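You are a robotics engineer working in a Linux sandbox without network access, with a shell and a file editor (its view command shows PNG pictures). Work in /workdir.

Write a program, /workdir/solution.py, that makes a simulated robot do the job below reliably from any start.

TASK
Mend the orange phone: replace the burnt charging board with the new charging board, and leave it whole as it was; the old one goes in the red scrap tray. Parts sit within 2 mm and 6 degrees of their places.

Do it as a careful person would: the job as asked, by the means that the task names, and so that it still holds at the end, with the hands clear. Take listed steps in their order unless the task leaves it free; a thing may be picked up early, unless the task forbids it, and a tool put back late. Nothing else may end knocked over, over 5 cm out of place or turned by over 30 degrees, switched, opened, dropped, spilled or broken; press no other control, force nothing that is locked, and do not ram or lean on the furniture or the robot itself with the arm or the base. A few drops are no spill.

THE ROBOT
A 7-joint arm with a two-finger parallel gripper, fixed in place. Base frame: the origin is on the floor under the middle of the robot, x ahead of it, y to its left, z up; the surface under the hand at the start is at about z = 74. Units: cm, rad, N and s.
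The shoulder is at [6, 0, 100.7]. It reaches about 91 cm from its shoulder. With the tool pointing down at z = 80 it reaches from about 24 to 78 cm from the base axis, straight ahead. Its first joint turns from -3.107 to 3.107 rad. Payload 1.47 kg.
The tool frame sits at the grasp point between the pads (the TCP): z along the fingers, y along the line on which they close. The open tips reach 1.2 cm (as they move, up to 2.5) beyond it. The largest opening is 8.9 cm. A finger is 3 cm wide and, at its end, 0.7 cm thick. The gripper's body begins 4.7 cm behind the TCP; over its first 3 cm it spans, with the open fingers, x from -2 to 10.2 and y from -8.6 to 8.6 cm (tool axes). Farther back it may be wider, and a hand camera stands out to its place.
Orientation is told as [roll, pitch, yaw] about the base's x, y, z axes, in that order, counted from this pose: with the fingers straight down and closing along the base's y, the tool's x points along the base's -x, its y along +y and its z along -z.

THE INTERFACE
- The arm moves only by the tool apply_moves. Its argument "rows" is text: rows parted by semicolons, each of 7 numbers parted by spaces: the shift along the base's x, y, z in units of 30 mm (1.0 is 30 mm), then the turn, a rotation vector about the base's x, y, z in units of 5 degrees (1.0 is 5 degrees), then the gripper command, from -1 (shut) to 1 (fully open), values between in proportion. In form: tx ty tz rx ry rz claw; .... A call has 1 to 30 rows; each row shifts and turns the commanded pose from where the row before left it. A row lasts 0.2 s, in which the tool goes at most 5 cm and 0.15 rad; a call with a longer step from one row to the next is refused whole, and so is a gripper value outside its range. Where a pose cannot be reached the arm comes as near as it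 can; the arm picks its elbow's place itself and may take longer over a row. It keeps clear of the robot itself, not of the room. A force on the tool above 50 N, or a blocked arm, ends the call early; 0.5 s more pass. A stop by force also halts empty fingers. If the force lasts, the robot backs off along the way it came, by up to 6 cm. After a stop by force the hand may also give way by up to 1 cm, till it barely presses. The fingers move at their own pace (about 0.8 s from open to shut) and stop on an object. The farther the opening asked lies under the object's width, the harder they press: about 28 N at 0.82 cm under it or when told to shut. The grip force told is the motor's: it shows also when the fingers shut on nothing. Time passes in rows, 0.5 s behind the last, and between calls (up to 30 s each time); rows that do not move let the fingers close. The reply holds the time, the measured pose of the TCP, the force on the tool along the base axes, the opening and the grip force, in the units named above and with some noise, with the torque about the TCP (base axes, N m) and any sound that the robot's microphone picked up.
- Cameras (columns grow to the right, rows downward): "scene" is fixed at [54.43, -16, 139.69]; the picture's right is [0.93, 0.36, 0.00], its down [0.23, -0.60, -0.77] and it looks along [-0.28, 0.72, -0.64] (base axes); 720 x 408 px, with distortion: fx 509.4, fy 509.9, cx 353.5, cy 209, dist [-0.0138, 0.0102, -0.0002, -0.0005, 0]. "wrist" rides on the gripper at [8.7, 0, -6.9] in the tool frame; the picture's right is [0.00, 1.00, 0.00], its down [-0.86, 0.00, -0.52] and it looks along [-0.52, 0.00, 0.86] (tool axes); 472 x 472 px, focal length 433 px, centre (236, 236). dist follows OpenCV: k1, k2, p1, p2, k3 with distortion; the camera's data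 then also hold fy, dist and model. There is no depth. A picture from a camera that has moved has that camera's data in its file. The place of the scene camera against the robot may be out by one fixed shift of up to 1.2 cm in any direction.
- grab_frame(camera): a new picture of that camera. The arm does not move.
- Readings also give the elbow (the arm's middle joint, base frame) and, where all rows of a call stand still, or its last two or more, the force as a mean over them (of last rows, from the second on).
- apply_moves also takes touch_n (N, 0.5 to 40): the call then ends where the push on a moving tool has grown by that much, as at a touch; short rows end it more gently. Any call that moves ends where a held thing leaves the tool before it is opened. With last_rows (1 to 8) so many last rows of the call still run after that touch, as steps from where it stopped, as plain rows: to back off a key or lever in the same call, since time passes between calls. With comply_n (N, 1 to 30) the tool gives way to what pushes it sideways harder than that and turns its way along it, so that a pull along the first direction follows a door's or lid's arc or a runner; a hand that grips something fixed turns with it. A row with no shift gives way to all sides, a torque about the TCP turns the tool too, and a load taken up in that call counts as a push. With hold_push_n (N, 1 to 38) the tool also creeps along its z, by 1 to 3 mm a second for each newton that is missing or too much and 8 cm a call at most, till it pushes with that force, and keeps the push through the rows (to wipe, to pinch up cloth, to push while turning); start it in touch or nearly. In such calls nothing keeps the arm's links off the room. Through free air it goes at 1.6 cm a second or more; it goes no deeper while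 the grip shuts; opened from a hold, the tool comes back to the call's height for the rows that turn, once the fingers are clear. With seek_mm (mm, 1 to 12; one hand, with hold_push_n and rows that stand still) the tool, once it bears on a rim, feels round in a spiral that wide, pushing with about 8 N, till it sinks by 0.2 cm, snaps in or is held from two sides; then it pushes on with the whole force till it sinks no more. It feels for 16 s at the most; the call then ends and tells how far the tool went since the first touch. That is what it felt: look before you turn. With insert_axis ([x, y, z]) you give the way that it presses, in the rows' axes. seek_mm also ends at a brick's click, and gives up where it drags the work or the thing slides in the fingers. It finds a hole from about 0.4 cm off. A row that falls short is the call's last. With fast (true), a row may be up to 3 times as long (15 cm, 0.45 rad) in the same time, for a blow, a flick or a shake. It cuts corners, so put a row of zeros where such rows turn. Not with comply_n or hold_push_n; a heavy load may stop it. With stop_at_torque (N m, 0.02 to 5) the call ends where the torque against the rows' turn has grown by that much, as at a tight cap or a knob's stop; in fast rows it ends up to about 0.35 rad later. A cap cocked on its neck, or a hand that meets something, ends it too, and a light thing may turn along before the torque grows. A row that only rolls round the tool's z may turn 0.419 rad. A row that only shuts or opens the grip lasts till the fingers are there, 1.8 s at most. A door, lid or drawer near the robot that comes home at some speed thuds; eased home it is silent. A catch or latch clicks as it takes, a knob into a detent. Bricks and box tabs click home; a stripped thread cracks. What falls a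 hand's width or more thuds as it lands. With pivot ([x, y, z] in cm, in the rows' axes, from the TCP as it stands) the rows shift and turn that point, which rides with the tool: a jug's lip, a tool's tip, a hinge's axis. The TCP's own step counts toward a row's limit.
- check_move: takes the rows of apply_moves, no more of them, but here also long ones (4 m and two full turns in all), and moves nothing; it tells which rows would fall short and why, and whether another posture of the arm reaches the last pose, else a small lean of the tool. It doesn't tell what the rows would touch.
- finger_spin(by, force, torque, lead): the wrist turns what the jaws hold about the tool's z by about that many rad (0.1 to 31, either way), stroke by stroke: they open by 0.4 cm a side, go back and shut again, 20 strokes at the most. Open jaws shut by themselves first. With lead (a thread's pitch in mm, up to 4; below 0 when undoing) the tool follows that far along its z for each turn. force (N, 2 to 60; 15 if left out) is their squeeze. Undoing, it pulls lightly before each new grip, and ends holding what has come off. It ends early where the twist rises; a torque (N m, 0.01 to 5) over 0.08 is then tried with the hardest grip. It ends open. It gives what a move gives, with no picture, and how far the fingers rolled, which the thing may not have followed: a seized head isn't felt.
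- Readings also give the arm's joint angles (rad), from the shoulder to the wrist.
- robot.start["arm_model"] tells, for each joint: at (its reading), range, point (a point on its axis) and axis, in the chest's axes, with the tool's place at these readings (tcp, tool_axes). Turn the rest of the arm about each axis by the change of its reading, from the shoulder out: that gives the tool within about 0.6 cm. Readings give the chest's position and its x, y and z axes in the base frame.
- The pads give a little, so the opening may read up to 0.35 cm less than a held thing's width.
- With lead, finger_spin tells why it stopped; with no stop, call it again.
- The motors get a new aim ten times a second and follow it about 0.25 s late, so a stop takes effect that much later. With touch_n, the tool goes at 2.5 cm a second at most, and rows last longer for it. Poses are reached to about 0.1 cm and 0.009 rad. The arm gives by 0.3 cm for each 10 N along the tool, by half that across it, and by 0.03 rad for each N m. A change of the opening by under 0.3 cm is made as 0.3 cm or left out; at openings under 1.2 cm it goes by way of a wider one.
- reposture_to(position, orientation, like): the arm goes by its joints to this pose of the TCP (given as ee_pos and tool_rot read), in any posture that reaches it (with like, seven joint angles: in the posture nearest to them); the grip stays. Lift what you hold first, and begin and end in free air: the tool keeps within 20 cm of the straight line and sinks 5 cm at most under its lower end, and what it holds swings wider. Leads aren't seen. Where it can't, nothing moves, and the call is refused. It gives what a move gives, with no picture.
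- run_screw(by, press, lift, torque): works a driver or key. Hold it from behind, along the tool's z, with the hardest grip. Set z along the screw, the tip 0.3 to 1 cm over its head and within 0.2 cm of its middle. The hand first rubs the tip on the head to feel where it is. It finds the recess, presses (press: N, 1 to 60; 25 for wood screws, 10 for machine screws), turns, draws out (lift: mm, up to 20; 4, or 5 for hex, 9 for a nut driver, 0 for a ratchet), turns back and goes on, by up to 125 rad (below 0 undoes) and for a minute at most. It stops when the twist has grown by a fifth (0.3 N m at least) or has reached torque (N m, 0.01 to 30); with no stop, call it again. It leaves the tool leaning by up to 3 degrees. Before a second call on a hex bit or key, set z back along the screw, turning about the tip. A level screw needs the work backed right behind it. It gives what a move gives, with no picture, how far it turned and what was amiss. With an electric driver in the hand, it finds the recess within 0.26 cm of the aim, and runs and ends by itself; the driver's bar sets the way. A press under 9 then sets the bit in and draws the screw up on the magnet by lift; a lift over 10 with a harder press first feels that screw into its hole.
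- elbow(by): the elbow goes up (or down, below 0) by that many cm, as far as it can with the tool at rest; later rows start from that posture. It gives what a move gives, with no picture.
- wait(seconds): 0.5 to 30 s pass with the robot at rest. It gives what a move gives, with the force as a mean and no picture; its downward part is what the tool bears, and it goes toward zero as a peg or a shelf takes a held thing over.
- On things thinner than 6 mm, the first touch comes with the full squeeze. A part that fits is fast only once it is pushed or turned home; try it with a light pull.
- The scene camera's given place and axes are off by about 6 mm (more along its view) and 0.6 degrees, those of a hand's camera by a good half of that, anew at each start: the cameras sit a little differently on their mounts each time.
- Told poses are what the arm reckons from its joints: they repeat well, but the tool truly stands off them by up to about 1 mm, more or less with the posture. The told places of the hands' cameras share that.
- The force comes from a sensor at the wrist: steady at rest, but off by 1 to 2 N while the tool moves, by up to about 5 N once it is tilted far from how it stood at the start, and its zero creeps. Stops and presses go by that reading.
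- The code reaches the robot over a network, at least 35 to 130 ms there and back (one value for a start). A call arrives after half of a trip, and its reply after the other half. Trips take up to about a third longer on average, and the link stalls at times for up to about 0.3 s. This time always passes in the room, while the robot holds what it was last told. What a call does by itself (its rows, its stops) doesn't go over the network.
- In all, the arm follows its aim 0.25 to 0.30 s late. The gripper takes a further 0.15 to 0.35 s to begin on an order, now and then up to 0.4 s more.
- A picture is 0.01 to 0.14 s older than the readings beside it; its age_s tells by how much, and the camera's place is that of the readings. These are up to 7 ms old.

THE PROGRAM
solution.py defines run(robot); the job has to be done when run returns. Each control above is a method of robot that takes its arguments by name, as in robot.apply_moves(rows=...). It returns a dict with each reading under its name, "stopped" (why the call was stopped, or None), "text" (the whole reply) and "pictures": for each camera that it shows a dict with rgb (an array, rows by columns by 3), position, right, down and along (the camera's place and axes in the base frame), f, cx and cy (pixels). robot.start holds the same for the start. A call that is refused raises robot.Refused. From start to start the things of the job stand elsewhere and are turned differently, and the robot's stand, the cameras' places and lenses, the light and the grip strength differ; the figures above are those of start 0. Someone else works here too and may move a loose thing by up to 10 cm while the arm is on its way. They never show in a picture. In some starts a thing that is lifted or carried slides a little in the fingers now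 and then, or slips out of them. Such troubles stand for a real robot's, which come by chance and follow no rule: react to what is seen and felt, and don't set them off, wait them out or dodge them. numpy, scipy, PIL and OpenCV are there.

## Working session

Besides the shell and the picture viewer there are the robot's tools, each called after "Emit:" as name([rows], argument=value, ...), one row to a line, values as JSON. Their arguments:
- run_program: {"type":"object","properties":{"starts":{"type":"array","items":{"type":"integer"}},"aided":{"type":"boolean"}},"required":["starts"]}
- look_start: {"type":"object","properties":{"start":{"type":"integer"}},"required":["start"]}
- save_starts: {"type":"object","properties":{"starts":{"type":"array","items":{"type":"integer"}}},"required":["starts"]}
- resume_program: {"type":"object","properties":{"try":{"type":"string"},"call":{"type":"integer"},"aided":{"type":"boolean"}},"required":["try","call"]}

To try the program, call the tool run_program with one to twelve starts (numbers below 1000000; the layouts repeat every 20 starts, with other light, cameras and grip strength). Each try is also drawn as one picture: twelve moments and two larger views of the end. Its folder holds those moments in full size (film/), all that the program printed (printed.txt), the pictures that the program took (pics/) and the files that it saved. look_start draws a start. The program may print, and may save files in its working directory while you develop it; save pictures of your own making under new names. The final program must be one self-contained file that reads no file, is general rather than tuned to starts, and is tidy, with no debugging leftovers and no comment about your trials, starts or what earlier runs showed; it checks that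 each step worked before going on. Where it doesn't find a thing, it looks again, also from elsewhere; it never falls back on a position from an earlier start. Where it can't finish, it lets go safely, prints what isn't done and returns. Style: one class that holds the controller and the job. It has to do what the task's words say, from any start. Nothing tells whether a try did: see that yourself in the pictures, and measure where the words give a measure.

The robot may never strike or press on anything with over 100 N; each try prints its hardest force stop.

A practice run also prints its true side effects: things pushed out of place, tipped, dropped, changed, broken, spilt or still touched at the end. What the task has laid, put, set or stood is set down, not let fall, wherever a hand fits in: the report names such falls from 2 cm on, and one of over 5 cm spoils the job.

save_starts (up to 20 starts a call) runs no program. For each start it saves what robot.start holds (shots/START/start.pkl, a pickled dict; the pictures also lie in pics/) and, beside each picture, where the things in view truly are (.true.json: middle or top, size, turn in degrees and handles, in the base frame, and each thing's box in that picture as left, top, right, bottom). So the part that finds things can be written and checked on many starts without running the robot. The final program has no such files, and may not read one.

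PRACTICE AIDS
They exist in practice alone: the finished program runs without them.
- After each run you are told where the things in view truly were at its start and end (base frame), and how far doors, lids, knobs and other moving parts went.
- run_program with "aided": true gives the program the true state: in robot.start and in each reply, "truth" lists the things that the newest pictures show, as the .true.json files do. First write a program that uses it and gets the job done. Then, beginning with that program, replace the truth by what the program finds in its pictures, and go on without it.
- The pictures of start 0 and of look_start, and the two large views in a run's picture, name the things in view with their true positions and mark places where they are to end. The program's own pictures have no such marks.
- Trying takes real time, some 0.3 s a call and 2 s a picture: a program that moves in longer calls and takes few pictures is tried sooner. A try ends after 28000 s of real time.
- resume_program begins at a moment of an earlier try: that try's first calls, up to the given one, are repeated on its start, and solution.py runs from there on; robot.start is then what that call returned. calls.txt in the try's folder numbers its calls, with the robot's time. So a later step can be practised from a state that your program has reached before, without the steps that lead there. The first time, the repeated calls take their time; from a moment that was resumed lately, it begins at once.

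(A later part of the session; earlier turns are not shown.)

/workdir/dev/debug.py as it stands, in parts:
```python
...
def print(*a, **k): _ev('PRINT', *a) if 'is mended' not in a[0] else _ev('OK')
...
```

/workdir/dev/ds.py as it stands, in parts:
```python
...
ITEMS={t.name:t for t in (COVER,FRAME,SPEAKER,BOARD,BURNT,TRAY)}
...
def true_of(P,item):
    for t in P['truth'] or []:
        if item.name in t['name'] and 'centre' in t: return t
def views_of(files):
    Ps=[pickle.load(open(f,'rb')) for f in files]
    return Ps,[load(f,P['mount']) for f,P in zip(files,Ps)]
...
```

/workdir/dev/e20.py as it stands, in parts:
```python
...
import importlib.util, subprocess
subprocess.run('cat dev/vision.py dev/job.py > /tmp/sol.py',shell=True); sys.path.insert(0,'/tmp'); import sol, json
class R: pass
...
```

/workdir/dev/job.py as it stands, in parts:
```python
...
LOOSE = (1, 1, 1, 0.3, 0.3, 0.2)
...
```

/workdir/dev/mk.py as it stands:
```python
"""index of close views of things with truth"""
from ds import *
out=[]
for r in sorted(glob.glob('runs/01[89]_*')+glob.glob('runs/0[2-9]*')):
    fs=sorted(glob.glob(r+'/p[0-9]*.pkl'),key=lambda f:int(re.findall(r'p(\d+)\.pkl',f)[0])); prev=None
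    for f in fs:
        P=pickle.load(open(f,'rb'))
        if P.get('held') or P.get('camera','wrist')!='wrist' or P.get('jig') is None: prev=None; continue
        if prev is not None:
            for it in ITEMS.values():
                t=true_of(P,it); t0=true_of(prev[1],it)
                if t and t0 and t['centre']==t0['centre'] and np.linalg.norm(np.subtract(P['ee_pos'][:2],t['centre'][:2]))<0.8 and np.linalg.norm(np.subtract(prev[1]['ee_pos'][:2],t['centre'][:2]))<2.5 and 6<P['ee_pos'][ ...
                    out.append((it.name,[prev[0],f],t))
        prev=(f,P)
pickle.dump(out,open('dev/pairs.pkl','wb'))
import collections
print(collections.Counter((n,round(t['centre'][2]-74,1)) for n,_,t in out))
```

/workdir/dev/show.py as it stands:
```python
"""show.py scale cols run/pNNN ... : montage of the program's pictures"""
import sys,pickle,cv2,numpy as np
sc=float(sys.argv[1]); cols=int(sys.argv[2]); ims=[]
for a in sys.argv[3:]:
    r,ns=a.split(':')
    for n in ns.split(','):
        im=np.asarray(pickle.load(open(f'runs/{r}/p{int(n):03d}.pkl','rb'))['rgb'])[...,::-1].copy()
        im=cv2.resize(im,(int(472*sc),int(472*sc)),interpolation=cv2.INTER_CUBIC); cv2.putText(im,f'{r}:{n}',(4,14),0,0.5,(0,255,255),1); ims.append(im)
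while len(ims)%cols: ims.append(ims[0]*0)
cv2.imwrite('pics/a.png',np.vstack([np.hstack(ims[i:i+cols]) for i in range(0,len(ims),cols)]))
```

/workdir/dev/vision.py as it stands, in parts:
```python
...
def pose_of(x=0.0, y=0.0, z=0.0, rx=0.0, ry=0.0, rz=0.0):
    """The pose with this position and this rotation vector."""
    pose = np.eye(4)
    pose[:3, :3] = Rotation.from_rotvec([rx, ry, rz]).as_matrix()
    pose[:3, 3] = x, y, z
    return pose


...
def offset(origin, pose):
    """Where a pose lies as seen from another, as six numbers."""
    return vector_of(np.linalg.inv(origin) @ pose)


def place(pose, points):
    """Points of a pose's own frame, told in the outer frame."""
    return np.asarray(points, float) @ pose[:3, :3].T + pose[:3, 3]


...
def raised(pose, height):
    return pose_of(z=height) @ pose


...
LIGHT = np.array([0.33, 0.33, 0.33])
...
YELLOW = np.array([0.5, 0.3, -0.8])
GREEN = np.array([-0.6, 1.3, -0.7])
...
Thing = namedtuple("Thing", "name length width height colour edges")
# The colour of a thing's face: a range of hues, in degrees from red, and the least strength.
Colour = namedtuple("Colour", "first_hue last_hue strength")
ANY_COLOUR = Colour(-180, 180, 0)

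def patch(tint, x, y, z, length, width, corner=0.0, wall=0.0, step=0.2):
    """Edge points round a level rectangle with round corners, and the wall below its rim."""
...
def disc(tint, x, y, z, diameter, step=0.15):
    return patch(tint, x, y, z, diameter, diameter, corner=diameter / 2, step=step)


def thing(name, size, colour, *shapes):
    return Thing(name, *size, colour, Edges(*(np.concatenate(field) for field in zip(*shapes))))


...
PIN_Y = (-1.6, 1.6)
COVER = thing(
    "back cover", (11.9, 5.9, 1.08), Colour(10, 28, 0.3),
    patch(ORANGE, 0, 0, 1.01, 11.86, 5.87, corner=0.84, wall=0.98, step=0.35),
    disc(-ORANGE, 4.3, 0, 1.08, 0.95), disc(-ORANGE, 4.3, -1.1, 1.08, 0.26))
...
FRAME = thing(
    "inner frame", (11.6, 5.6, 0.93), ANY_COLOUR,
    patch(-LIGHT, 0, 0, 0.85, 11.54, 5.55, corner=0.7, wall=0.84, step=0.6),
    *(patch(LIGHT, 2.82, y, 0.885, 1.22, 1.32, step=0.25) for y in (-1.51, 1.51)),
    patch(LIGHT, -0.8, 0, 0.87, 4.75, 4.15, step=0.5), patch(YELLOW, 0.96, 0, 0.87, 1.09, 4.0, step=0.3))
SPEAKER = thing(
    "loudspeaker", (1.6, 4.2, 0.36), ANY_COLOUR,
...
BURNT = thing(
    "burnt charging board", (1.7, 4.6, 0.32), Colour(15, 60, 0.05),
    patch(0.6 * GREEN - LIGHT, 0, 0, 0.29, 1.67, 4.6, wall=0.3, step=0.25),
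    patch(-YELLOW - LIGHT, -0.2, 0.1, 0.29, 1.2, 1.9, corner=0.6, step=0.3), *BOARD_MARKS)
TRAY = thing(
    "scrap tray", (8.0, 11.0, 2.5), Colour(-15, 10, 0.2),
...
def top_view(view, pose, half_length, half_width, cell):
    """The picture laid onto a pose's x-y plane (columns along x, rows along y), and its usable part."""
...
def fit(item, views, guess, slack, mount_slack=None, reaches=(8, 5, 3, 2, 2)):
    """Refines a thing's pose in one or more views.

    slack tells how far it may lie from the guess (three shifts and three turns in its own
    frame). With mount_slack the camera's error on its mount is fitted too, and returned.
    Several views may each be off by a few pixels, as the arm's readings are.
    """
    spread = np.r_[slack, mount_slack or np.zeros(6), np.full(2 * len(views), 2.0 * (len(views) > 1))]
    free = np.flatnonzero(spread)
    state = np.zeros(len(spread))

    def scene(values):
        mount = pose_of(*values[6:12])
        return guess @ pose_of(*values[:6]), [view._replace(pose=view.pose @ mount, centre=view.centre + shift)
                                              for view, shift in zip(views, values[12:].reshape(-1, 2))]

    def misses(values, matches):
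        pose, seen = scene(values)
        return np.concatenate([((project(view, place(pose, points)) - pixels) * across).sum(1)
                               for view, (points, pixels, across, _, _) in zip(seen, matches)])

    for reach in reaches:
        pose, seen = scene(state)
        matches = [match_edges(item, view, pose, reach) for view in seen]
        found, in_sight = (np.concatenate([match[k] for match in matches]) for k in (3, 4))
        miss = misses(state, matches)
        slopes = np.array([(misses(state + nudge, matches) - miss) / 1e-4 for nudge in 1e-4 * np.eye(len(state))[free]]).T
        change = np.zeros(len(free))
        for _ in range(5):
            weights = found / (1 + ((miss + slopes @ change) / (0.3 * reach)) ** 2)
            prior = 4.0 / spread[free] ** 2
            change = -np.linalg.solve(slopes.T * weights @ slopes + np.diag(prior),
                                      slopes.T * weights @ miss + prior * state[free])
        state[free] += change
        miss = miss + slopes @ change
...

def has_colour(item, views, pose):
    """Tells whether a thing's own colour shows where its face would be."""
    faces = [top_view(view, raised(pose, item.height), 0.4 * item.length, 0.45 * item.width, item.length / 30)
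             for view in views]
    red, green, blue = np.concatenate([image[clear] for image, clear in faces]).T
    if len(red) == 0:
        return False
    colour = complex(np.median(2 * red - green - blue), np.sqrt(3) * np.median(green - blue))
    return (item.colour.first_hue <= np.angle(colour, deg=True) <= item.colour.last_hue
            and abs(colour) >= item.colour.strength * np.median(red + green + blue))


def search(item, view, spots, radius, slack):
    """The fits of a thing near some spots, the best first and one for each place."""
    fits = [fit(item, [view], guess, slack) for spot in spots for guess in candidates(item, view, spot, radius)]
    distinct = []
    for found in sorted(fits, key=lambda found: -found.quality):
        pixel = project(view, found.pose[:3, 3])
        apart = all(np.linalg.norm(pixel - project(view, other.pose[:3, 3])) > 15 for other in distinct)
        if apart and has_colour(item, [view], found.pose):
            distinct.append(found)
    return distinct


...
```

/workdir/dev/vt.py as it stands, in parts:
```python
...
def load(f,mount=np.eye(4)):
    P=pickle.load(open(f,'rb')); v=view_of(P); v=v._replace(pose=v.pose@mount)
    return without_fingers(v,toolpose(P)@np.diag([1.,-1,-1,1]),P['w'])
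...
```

View /workdir/pics/a.png

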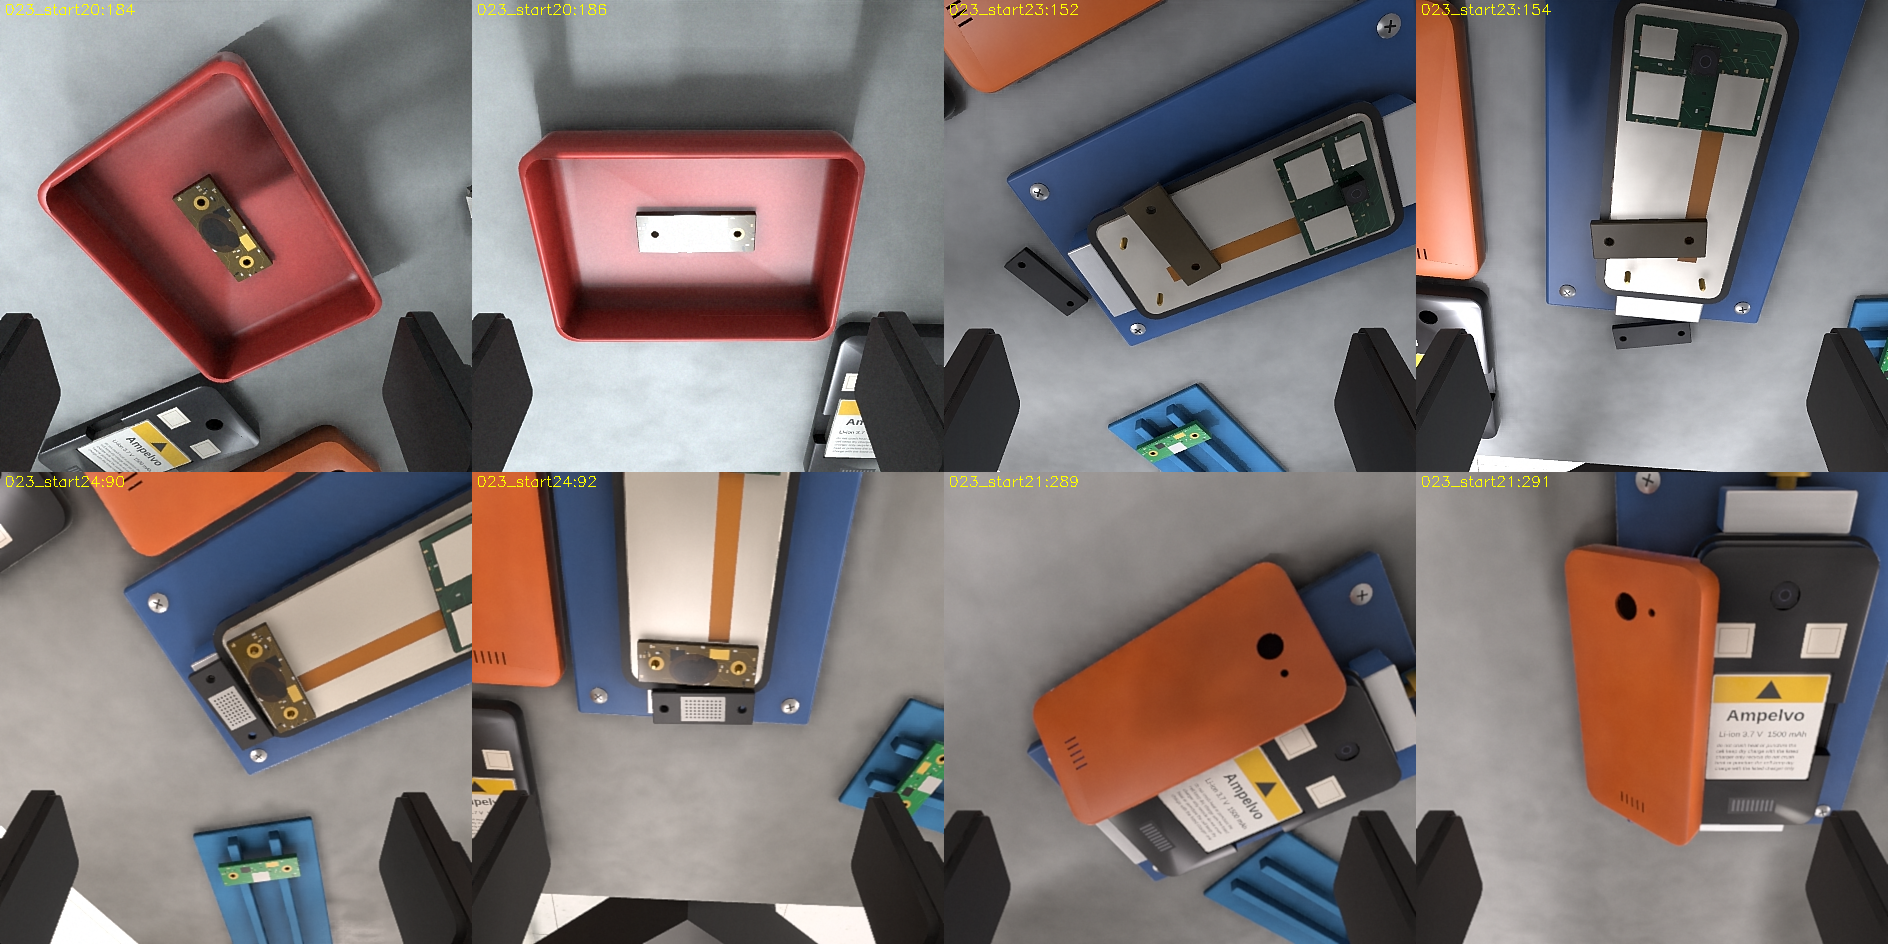

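```bash
cd /workdir && awk '/^218 /{f=1} /^30[0-9] /{f=0} f' runs/023_start25/log.txt | grep -E "PIC measure|fit |LOCATED|TOUCH|set_fingers |TRUE loud|lift|GRASP" | cut -c1-170; python3 dev/show.py 1 4 023_start25:223,225,239,241,255,257,284,286
```

```text
223 PIC measure<locate<locate
        TRUE loudspeaker [36.8, 28.3, 77.0] -45.0 23 [76.5, 77.4]
225 PIC measure<locate<locate
   fit measure<locate<locate loudspeaker: [37.64 29.04 78.08] yaw 48.1 tilt 28.0 q 0.50 shown 1.00 
   LOCATED loudspeaker rel [-4.86 -0.11  4.03] [37.64 29.04 78.08] yaw 48.1 tilt 28.0 err [0.77 0.69 1.24] dyaw 3.1 true tilt 23
EVENT 225 MISLOCATED loudspeaker [0.77 0.69 1.24]
EVENT 233 GRASP loudspeaker turn -2 shift 0.0 lean 3 ok
234 t366 set_fingers [37.54, 29.11, 80.25] tip 77.79 F [0.1, -0.6, 0.2] w 3.29 ff 0.0 q7 0.1  
239 PIC measure<locate<locate
241 PIC measure<locate<locate
   fit measure<locate<locate loudspeaker: [36.91 28.36 76.86] yaw 44.7 tilt 23.4 q 0.97 shown 1.00 
   LOCATED loudspeaker rel [-5.86 -0.08  2.8 ] [36.91 28.36 76.86] yaw 44.7 tilt 23.4 err [0.06 0.01 0.02] dyaw -0.3 true tilt 23
EVENT 250 GRASP loudspeaker turn -0 shift 0.0 lean 0 ok
251 t388 set_fingers [36.86, 28.37, 79.08] tip 76.75 F [-1.1, 0.7, 0.1] w 4.59 ff 27.6 q7 -0.0  
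255 PIC measure<locate<locate
        TRUE loudspeaker [36.8, 28.2, 76.9] -45.0 22 [76.5, 77.4]
257 PIC measure<locate<locate
   fit measure<locate<locate loudspeaker: [36.85 28.30 76.78] yaw 44.6 tilt 22.5 q 0.98 shown 1.00 
   LOCATED loudspeaker rel [-5.94 -0.08  2.73] [36.85 28.30 76.78] yaw 44.6 tilt 22.5 err [-0.    0.06  0.05] dyaw -0.4 true tilt 22
EVENT 265 GRASP loudspeaker turn 0 shift 0.0 lean 0 ok
266 t409 set_fingers [36.81, 28.31, 79.05] tip 76.72 F [-1.1, 0.8, 0.9] w 4.59 ff 27.8 q7 -0.0  
270 PIC measure<locate<locate
272 PIC measure<locate<locate
   fit measure<locate<locate loudspeaker: [36.84 28.27 76.79] yaw 44.6 tilt 22.2 q 0.98 shown 1.00 
   LOCATED loudspeaker rel [-5.97 -0.1   2.73] [36.84 28.27 76.79] yaw 44.6 tilt 22.2 err [-0.01  0.02  0.05] dyaw -0.4 true tilt 22
EVENT 279 GRASP loudspeaker turn 0 shift 0.0 lean 0 ok
280 t429 set_fingers [36.82, 28.32, 79.13] tip 76.80 F [-1.6, 1.0, 1.3] w 4.59 ff 28.0 q7 -0.0  
284 PIC measure<locate<locate
        TRUE loudspeaker [36.8, 28.2, 76.9] -45.0 21 [76.5, 77.4]
286 PIC measure<locate<locate
   fit measure<locate<locate loudspeaker: [36.82 28.23 76.79] yaw 44.4 tilt 21.6 q 0.99 shown 1.00 
   LOCATED loudspeaker rel [-6.02 -0.11  2.74] [36.82 28.23 76.79] yaw 44.4 tilt 21.6 err [-0.03 -0.02  0.06] dyaw -0.6 true tilt 21
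EVENT 293 GRASP loudspeaker turn 0 shift -0.0 lean 0 ok
294 t449 set_fingers [36.8, 28.3, 79.43] tip 77.05 F [-0.1, 0.7, 3.7] w 4.19 ff 24.9 q7 -0.0  
295 t451 lift<lift [36.71, 28.23, 81.33] tip 78.95 F [0.1, -0.6, 0.2] w 4.19 ff 24.5 q7 -0.0  
298 t458 descend<set_down [32.25, 25.48, 76.92] tip 74.54 F [0.2, -0.8, 0.0] w 4.19 ff 25.1 q7 0.0  TOUCH
```

View /workdir/pics/a.png

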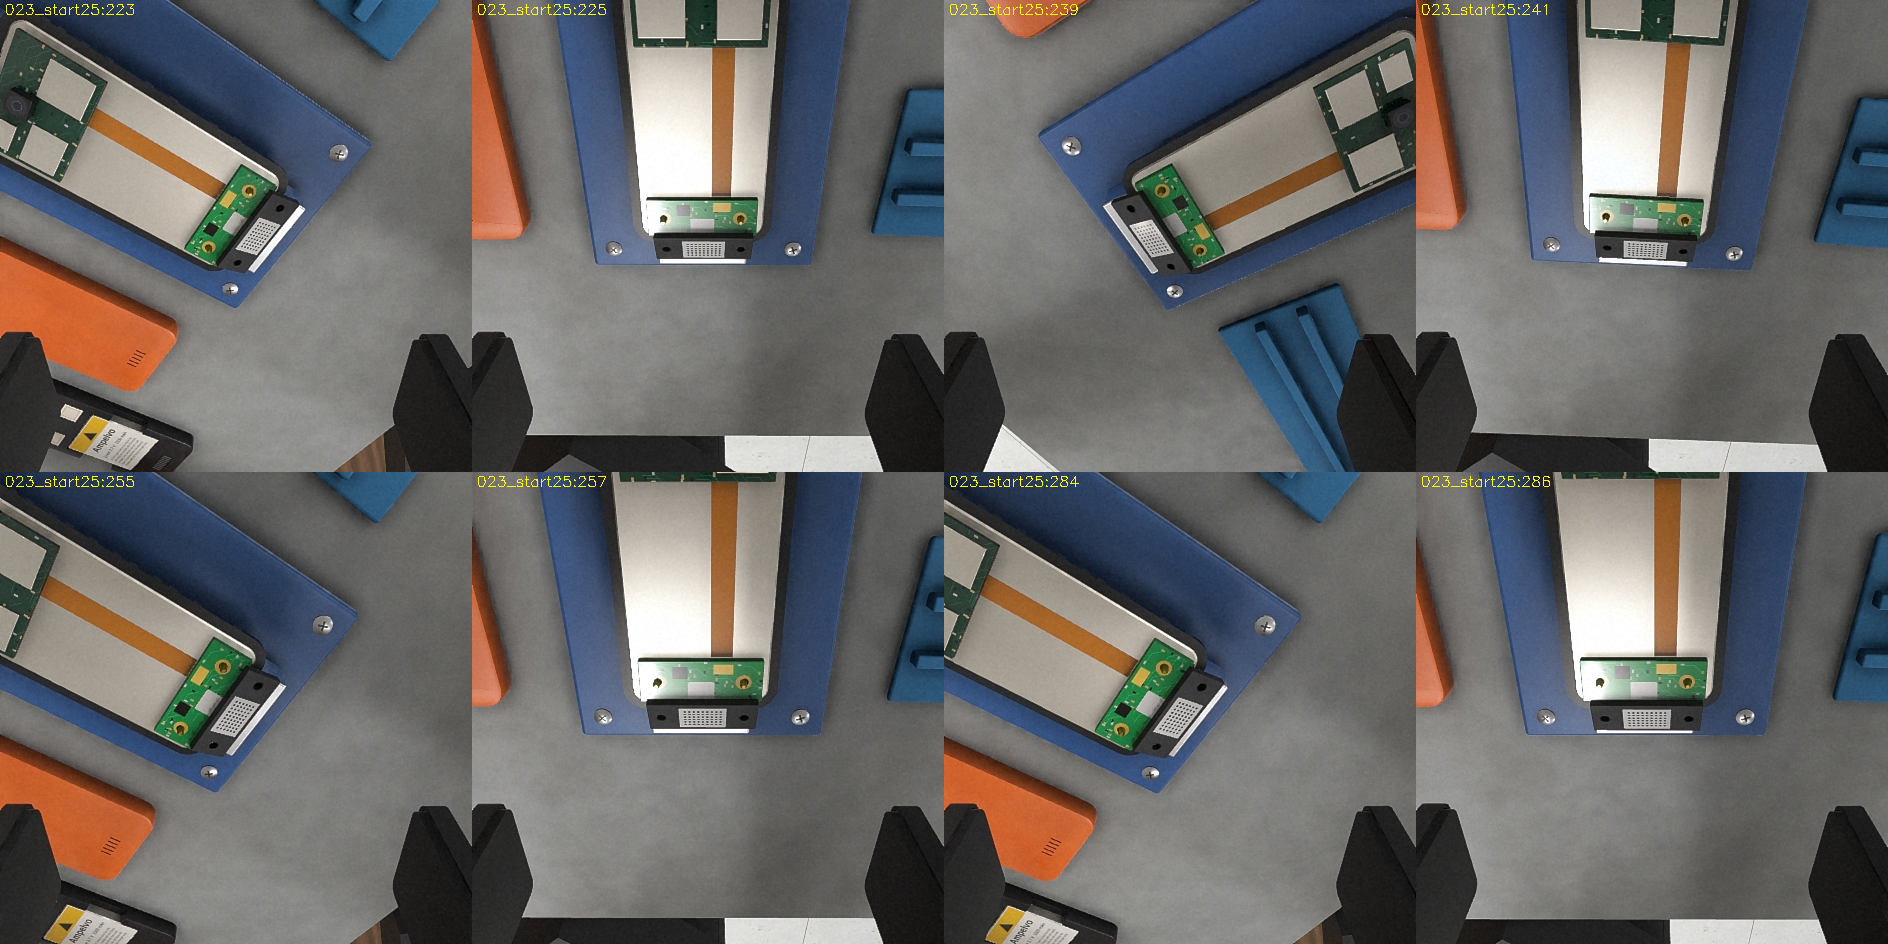

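```bash
cd /workdir && cp dev/vision.py dev/vision_v2.py && cp dev/job.py dev/job_v2.py && python3 - <<'EOF'
s=open('dev/vision.py').read()
# colour
s=s.replace('''# The colour of a thing's face: a range of hues, in degrees from red, and the least strength.
Colour = namedtuple("Colour", "first_hue last_hue strength")
ANY_COLOUR = Colour(-180, 180, 0)''','''# The colour of a thing's face: a range of hues, in degrees from red, and a range of strengths.
Colour = namedtuple("Colour", "first_hue last_hue weakest strongest", defaults=(-180, 180, 0, np.inf))''')
s=s.replace("ANY_COLOUR","Colour()").replace("Colour(15, 60, 0.05)","Colour(15, 70, 0.1)")
a=s.index('def has_colour'); b=s.index('def search')
s=s[:a]+'''def face_colour(item, view, pose):
    """The colour where a thing's face would be, as a complex number: its angle is the hue, its size the strength."""
    image, clear = top_view(view, raised(pose, item.height), 0.4 * item.length, 0.45 * item.width, item.length / 30)
    if not clear.any():
        return 0j
    red, green, blue = image[clear].T
    colour = complex(np.median(2 * red - green - blue), np.sqrt(3) * np.median(green - blue))
    return colour / (np.median(red + green + blue) + 1)


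def has_colour(item, views, pose):
    """Tells whether a thing's own colour shows at a pose. The view with the least glare counts."""
    colour = max((face_colour(item, view, pose) for view in views), key=abs)
    first_hue, last_hue, weakest, strongest = item.colour
    return first_hue <= np.angle(colour, deg=True) <= last_hue and weakest <= abs(colour) <= strongest


'''+s[b:]
# models
a=s.index('SPEAKER = thing('); b=s.index('TRAY = thing(')
s=s[:a]+'''SPEAKER_BACK = thing(
    "loudspeaker", (1.6, 4.2, 0.36), Colour(strongest=0.2),
    patch(-LIGHT, 0, 0, 0.31, 1.61, 4.22, wall=0.27, step=0.25),
    *(disc(-LIGHT, 0, y, 0.35, 0.38, step=0.1) for y in PIN_Y))
SPEAKER = thing(
    "loudspeaker", (1.6, 4.2, 0.36), Colour(), SPEAKER_BACK.edges, patch(LIGHT, 0, 0, 0.35, 1.22, 1.82, step=0.1))
BOARD_HOLES = [disc(-LIGHT, 0, y, 0.29, 0.3) for y in PIN_Y]
BOARD_GOLD = [patch(YELLOW + LIGHT, 0.53, -0.82, 0.29, 0.41, 0.74, step=0.15),
              *(disc(YELLOW + LIGHT, 0, y, 0.29, 0.59) for y in PIN_Y)]
BOARD_BACK = thing(
    "new charging board", (1.7, 4.6, 0.32), Colour(80, 170, 0.1),
    patch(GREEN, 0, 0, 0.29, 1.65, 4.59, wall=0.3, step=0.25), *BOARD_HOLES)
BOARD = thing(
    "new charging board", (1.7, 4.6, 0.32), BOARD_BACK.colour, BOARD_BACK.edges, *BOARD_GOLD,
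    patch(LIGHT, -0.43, 0, 0.29, 0.86, 1.01, step=0.15), patch(-GREEN, 0.38, 0.78, 0.29, 0.5, 0.56))
BURNT_BACK = thing(
    "burnt charging board", (1.7, 4.6, 0.32), Colour(15, 70, 0.1),
    patch(0.6 * GREEN - LIGHT, 0, 0, 0.29, 1.67, 4.6, wall=0.3, step=0.25), *BOARD_HOLES)
BURNT = thing(
    "burnt charging board", (1.7, 4.6, 0.32), BURNT_BACK.colour, BURNT_BACK.edges, *BOARD_GOLD,
    patch(-YELLOW - LIGHT, -0.2, 0.1, 0.29, 1.2, 1.9, corner=0.6, step=0.3))
# The small parts as they look when they lie upside down.
BACKS = {back.name: back for back in (SPEAKER_BACK, BOARD_BACK, BURNT_BACK)}
'''+s[b:]
# stiff view shifts while far off
s=s.replace('''    Several views may each be off by a few pixels, as the arm's readings are.
    """
    spread = np.r_[slack, mount_slack or np.zeros(6), np.full(2 * len(views), 2.0 * (len(views) > 1))]
    free = np.flatnonzero(spread)
''','''    In the last rounds each of several views may shift by a few pixels, for the errors of
    the arm's readings.
    """
    spread = np.r_[slack, mount_slack or np.zeros(6), np.zeros(2 * len(views))]
''')
s=s.replace('''    for reach in reaches:
        pose, seen = scene(state)
''','''    for reach in reaches:
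        if reach <= 4 and len(views) > 1:
            spread[12:] = 2
        free = np.flatnonzero(spread)
        pose, seen = scene(state)
''')
open('dev/vision.py','w').write(s)
EOF
python3 dev/mk.py > /dev/null; python3 - <<'EOF'
import pickle,sys
sys.path.insert(0,'/workdir/dev')
from ds import *
pairs=pickle.load(open('dev/pairs.pkl','rb')); out=[]
for name,files,t in pairs:
    P=pickle.load(open(files[1],'rb')); it=ITEMS[name]
    hidden=False
    for o in (COVER,SPEAKER,FRAME):
        u=true_of(P,o)
        if o is not it and u and np.linalg.norm(np.subtract(u['centre'][:2],t['centre'][:2]))<1 and u['centre'][2]>t['centre'][2]: hidden=True
    if not hidden: out.append((name,files,t))
pickle.dump(out,open('dev/pairs.pkl','wb'))
FAR=(16,10,6,4,2,2); LOOSE=(1,1,1,.3,.3,.2)
import collections; R=collections.defaultdict(list)
for name,files,t in out:
    it=ITEMS[name]
    if name not in BACKS or 3<(t.get('tilt') or 0)<170: continue
    Ps,V=views_of(files)
    g=pose_of(*t['centre'][:2],t['centre'][2]-it.height/2,rz=np.radians(t['yaw']+90))
    Fs=[fit(it,V,g@pose_of(rz=y),LOOSE,reaches=FAR) for y in (0,np.pi)]; B=fit(BACKS[name],V,g,LOOSE,reaches=FAR)
    c=max((face_colour(it,v,g) for v in V),key=abs)
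    R[name,(t.get('tilt') or 0)>90].append([Fs[0].quality,Fs[1].quality,B.quality,Fs[0].quality/B.quality,np.angle(c,deg=True),abs(c),offset(g,Fs[0].pose)[2]])
np.set_printoptions(precision=2,suppress=True,linewidth=150)
for k,v in sorted(R.items()): v=np.array(v); print(k,len(v)); print('   min',v.min(0)); print('   max',v.max(0))
EOF
grep "TRUE" runs/023_start23/log.txt | grep -E "loud|burnt" | tail -5
```

```text
('burnt charging board', False) 83
   min [ 0.65  0.34  0.36  0.83 28.01  0.2  -0.07]
   max [ 0.93  0.74  0.98  1.98 43.85  0.47  0.28]
('loudspeaker', False) 88
   min [   0.7     0.7     0.33    0.99 -154.24    0.01   -0.13]
   max [ 1.    1.    1.    2.38 26.8   0.15  0.09]
('new charging board', False) 34
   min [  0.59   0.46   0.62   0.87 119.53   0.4   -0.17]
   max [  0.95   0.65   0.9    1.37 137.11   0.53   0.01]
        TRUE loudspeaker [27.1, 39.9, 77.2] -45.0 0 [77.0, 77.3]
        TRUE burnt charging board [27.1, 39.9, 76.8] -45.0 0 [76.6, 77.0]
```

```bash
cd /workdir && python3 - <<'EOF'
import sys; sys.path.insert(0,'dev')
from ds import *
FAR=(16,10,6,4,2,2); LOOSE=(1,1,1,.3,.3,.2)
Ps,V=views_of([f'runs/023_start23/p{n}.pkl' for n in (150,152,154)])
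print([(t['name'],t.get('centre'),t.get('tilt')) for t in Ps[1]['truth']])
jig=Ps[0]['jig']
for it in (BURNT,BURNT_BACK,SPEAKER,SPEAKER_BACK,BOARD_BACK):
    t=time.time(); R=search(it,V[0],[place(jig,(-5,1,h)) for h in (0.2,1.3,2.7)],11,LOOSE)
    print(it.name,len(it.edges.points),'%.1fs'%(time.time()-t))
    for F in R[:3]:
        G=fit(it,V[1:],F.pose,LOOSE,reaches=FAR); c=max((face_colour(it,v,G.pose) for v in V[1:]),key=abs)
        print('   ',offset(jig,F.pose)[:3].round(1),'q %.2f'%F.quality,'->',s(G),np.angle(c,deg=True).round(),round(abs(c),2))
EOF
```

```text
[]
burnt charging board 122 2.2s
    [-2.6  0.9  2.8] q 0.53 -> [27.753 41.943 76.689] yaw -127.24 tilt 1.2 q 0.46 shown 1.00 36.0 0.2
burnt charging board 66 1.3s
    [-2.7  0.9  2.7] q 0.97 -> [27.752 41.941 76.684] yaw 52.82 tilt 1.1 q 0.84 shown 1.00 36.0 0.2
loudspeaker 130 2.6s
    [3.3 1.6 4.4] q 0.57 -> [31.518 46.559 77.907] yaw -139.43 tilt 30.9 q 0.30 shown 1.00 139.0 0.1
    [4.4 1.6 0.4] q 0.55 -> [32.26  47.651 74.948] yaw 40.54 tilt 27.3 q 0.26 shown 1.00 142.0 0.07
    [-10.3  -0.2   0.1] q 0.49 -> [23.115 35.696 73.948] yaw -121.30 tilt 7.2 q 0.48 shown 1.00 -126.0 0.04
loudspeaker 70 1.5s
    [-10.3  -0.2   0.1] q 0.99 -> [23.099 35.667 73.957] yaw 58.87 tilt 0.7 q 0.96 shown 1.00 -126.0 0.04
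    [-2.8  0.9  2.5] q 0.81 -> [27.773 41.949 76.732] yaw 54.42 tilt 7.0 q 0.74 shown 1.00 36.0 0.19
    [-8.4 10.7  0.1] q 0.47 -> [16.925 44.796 74.23 ] yaw 45.44 tilt 14.1 q 0.45 shown 0.52 -10.0 0.07
new charging board 66 1.2s
    [4.4 0.6 2.4] q 0.36 -> [33.053 46.746 76.927] yaw -134.59 tilt 10.7 q 0.27 shown 1.00 141.0 0.11
```

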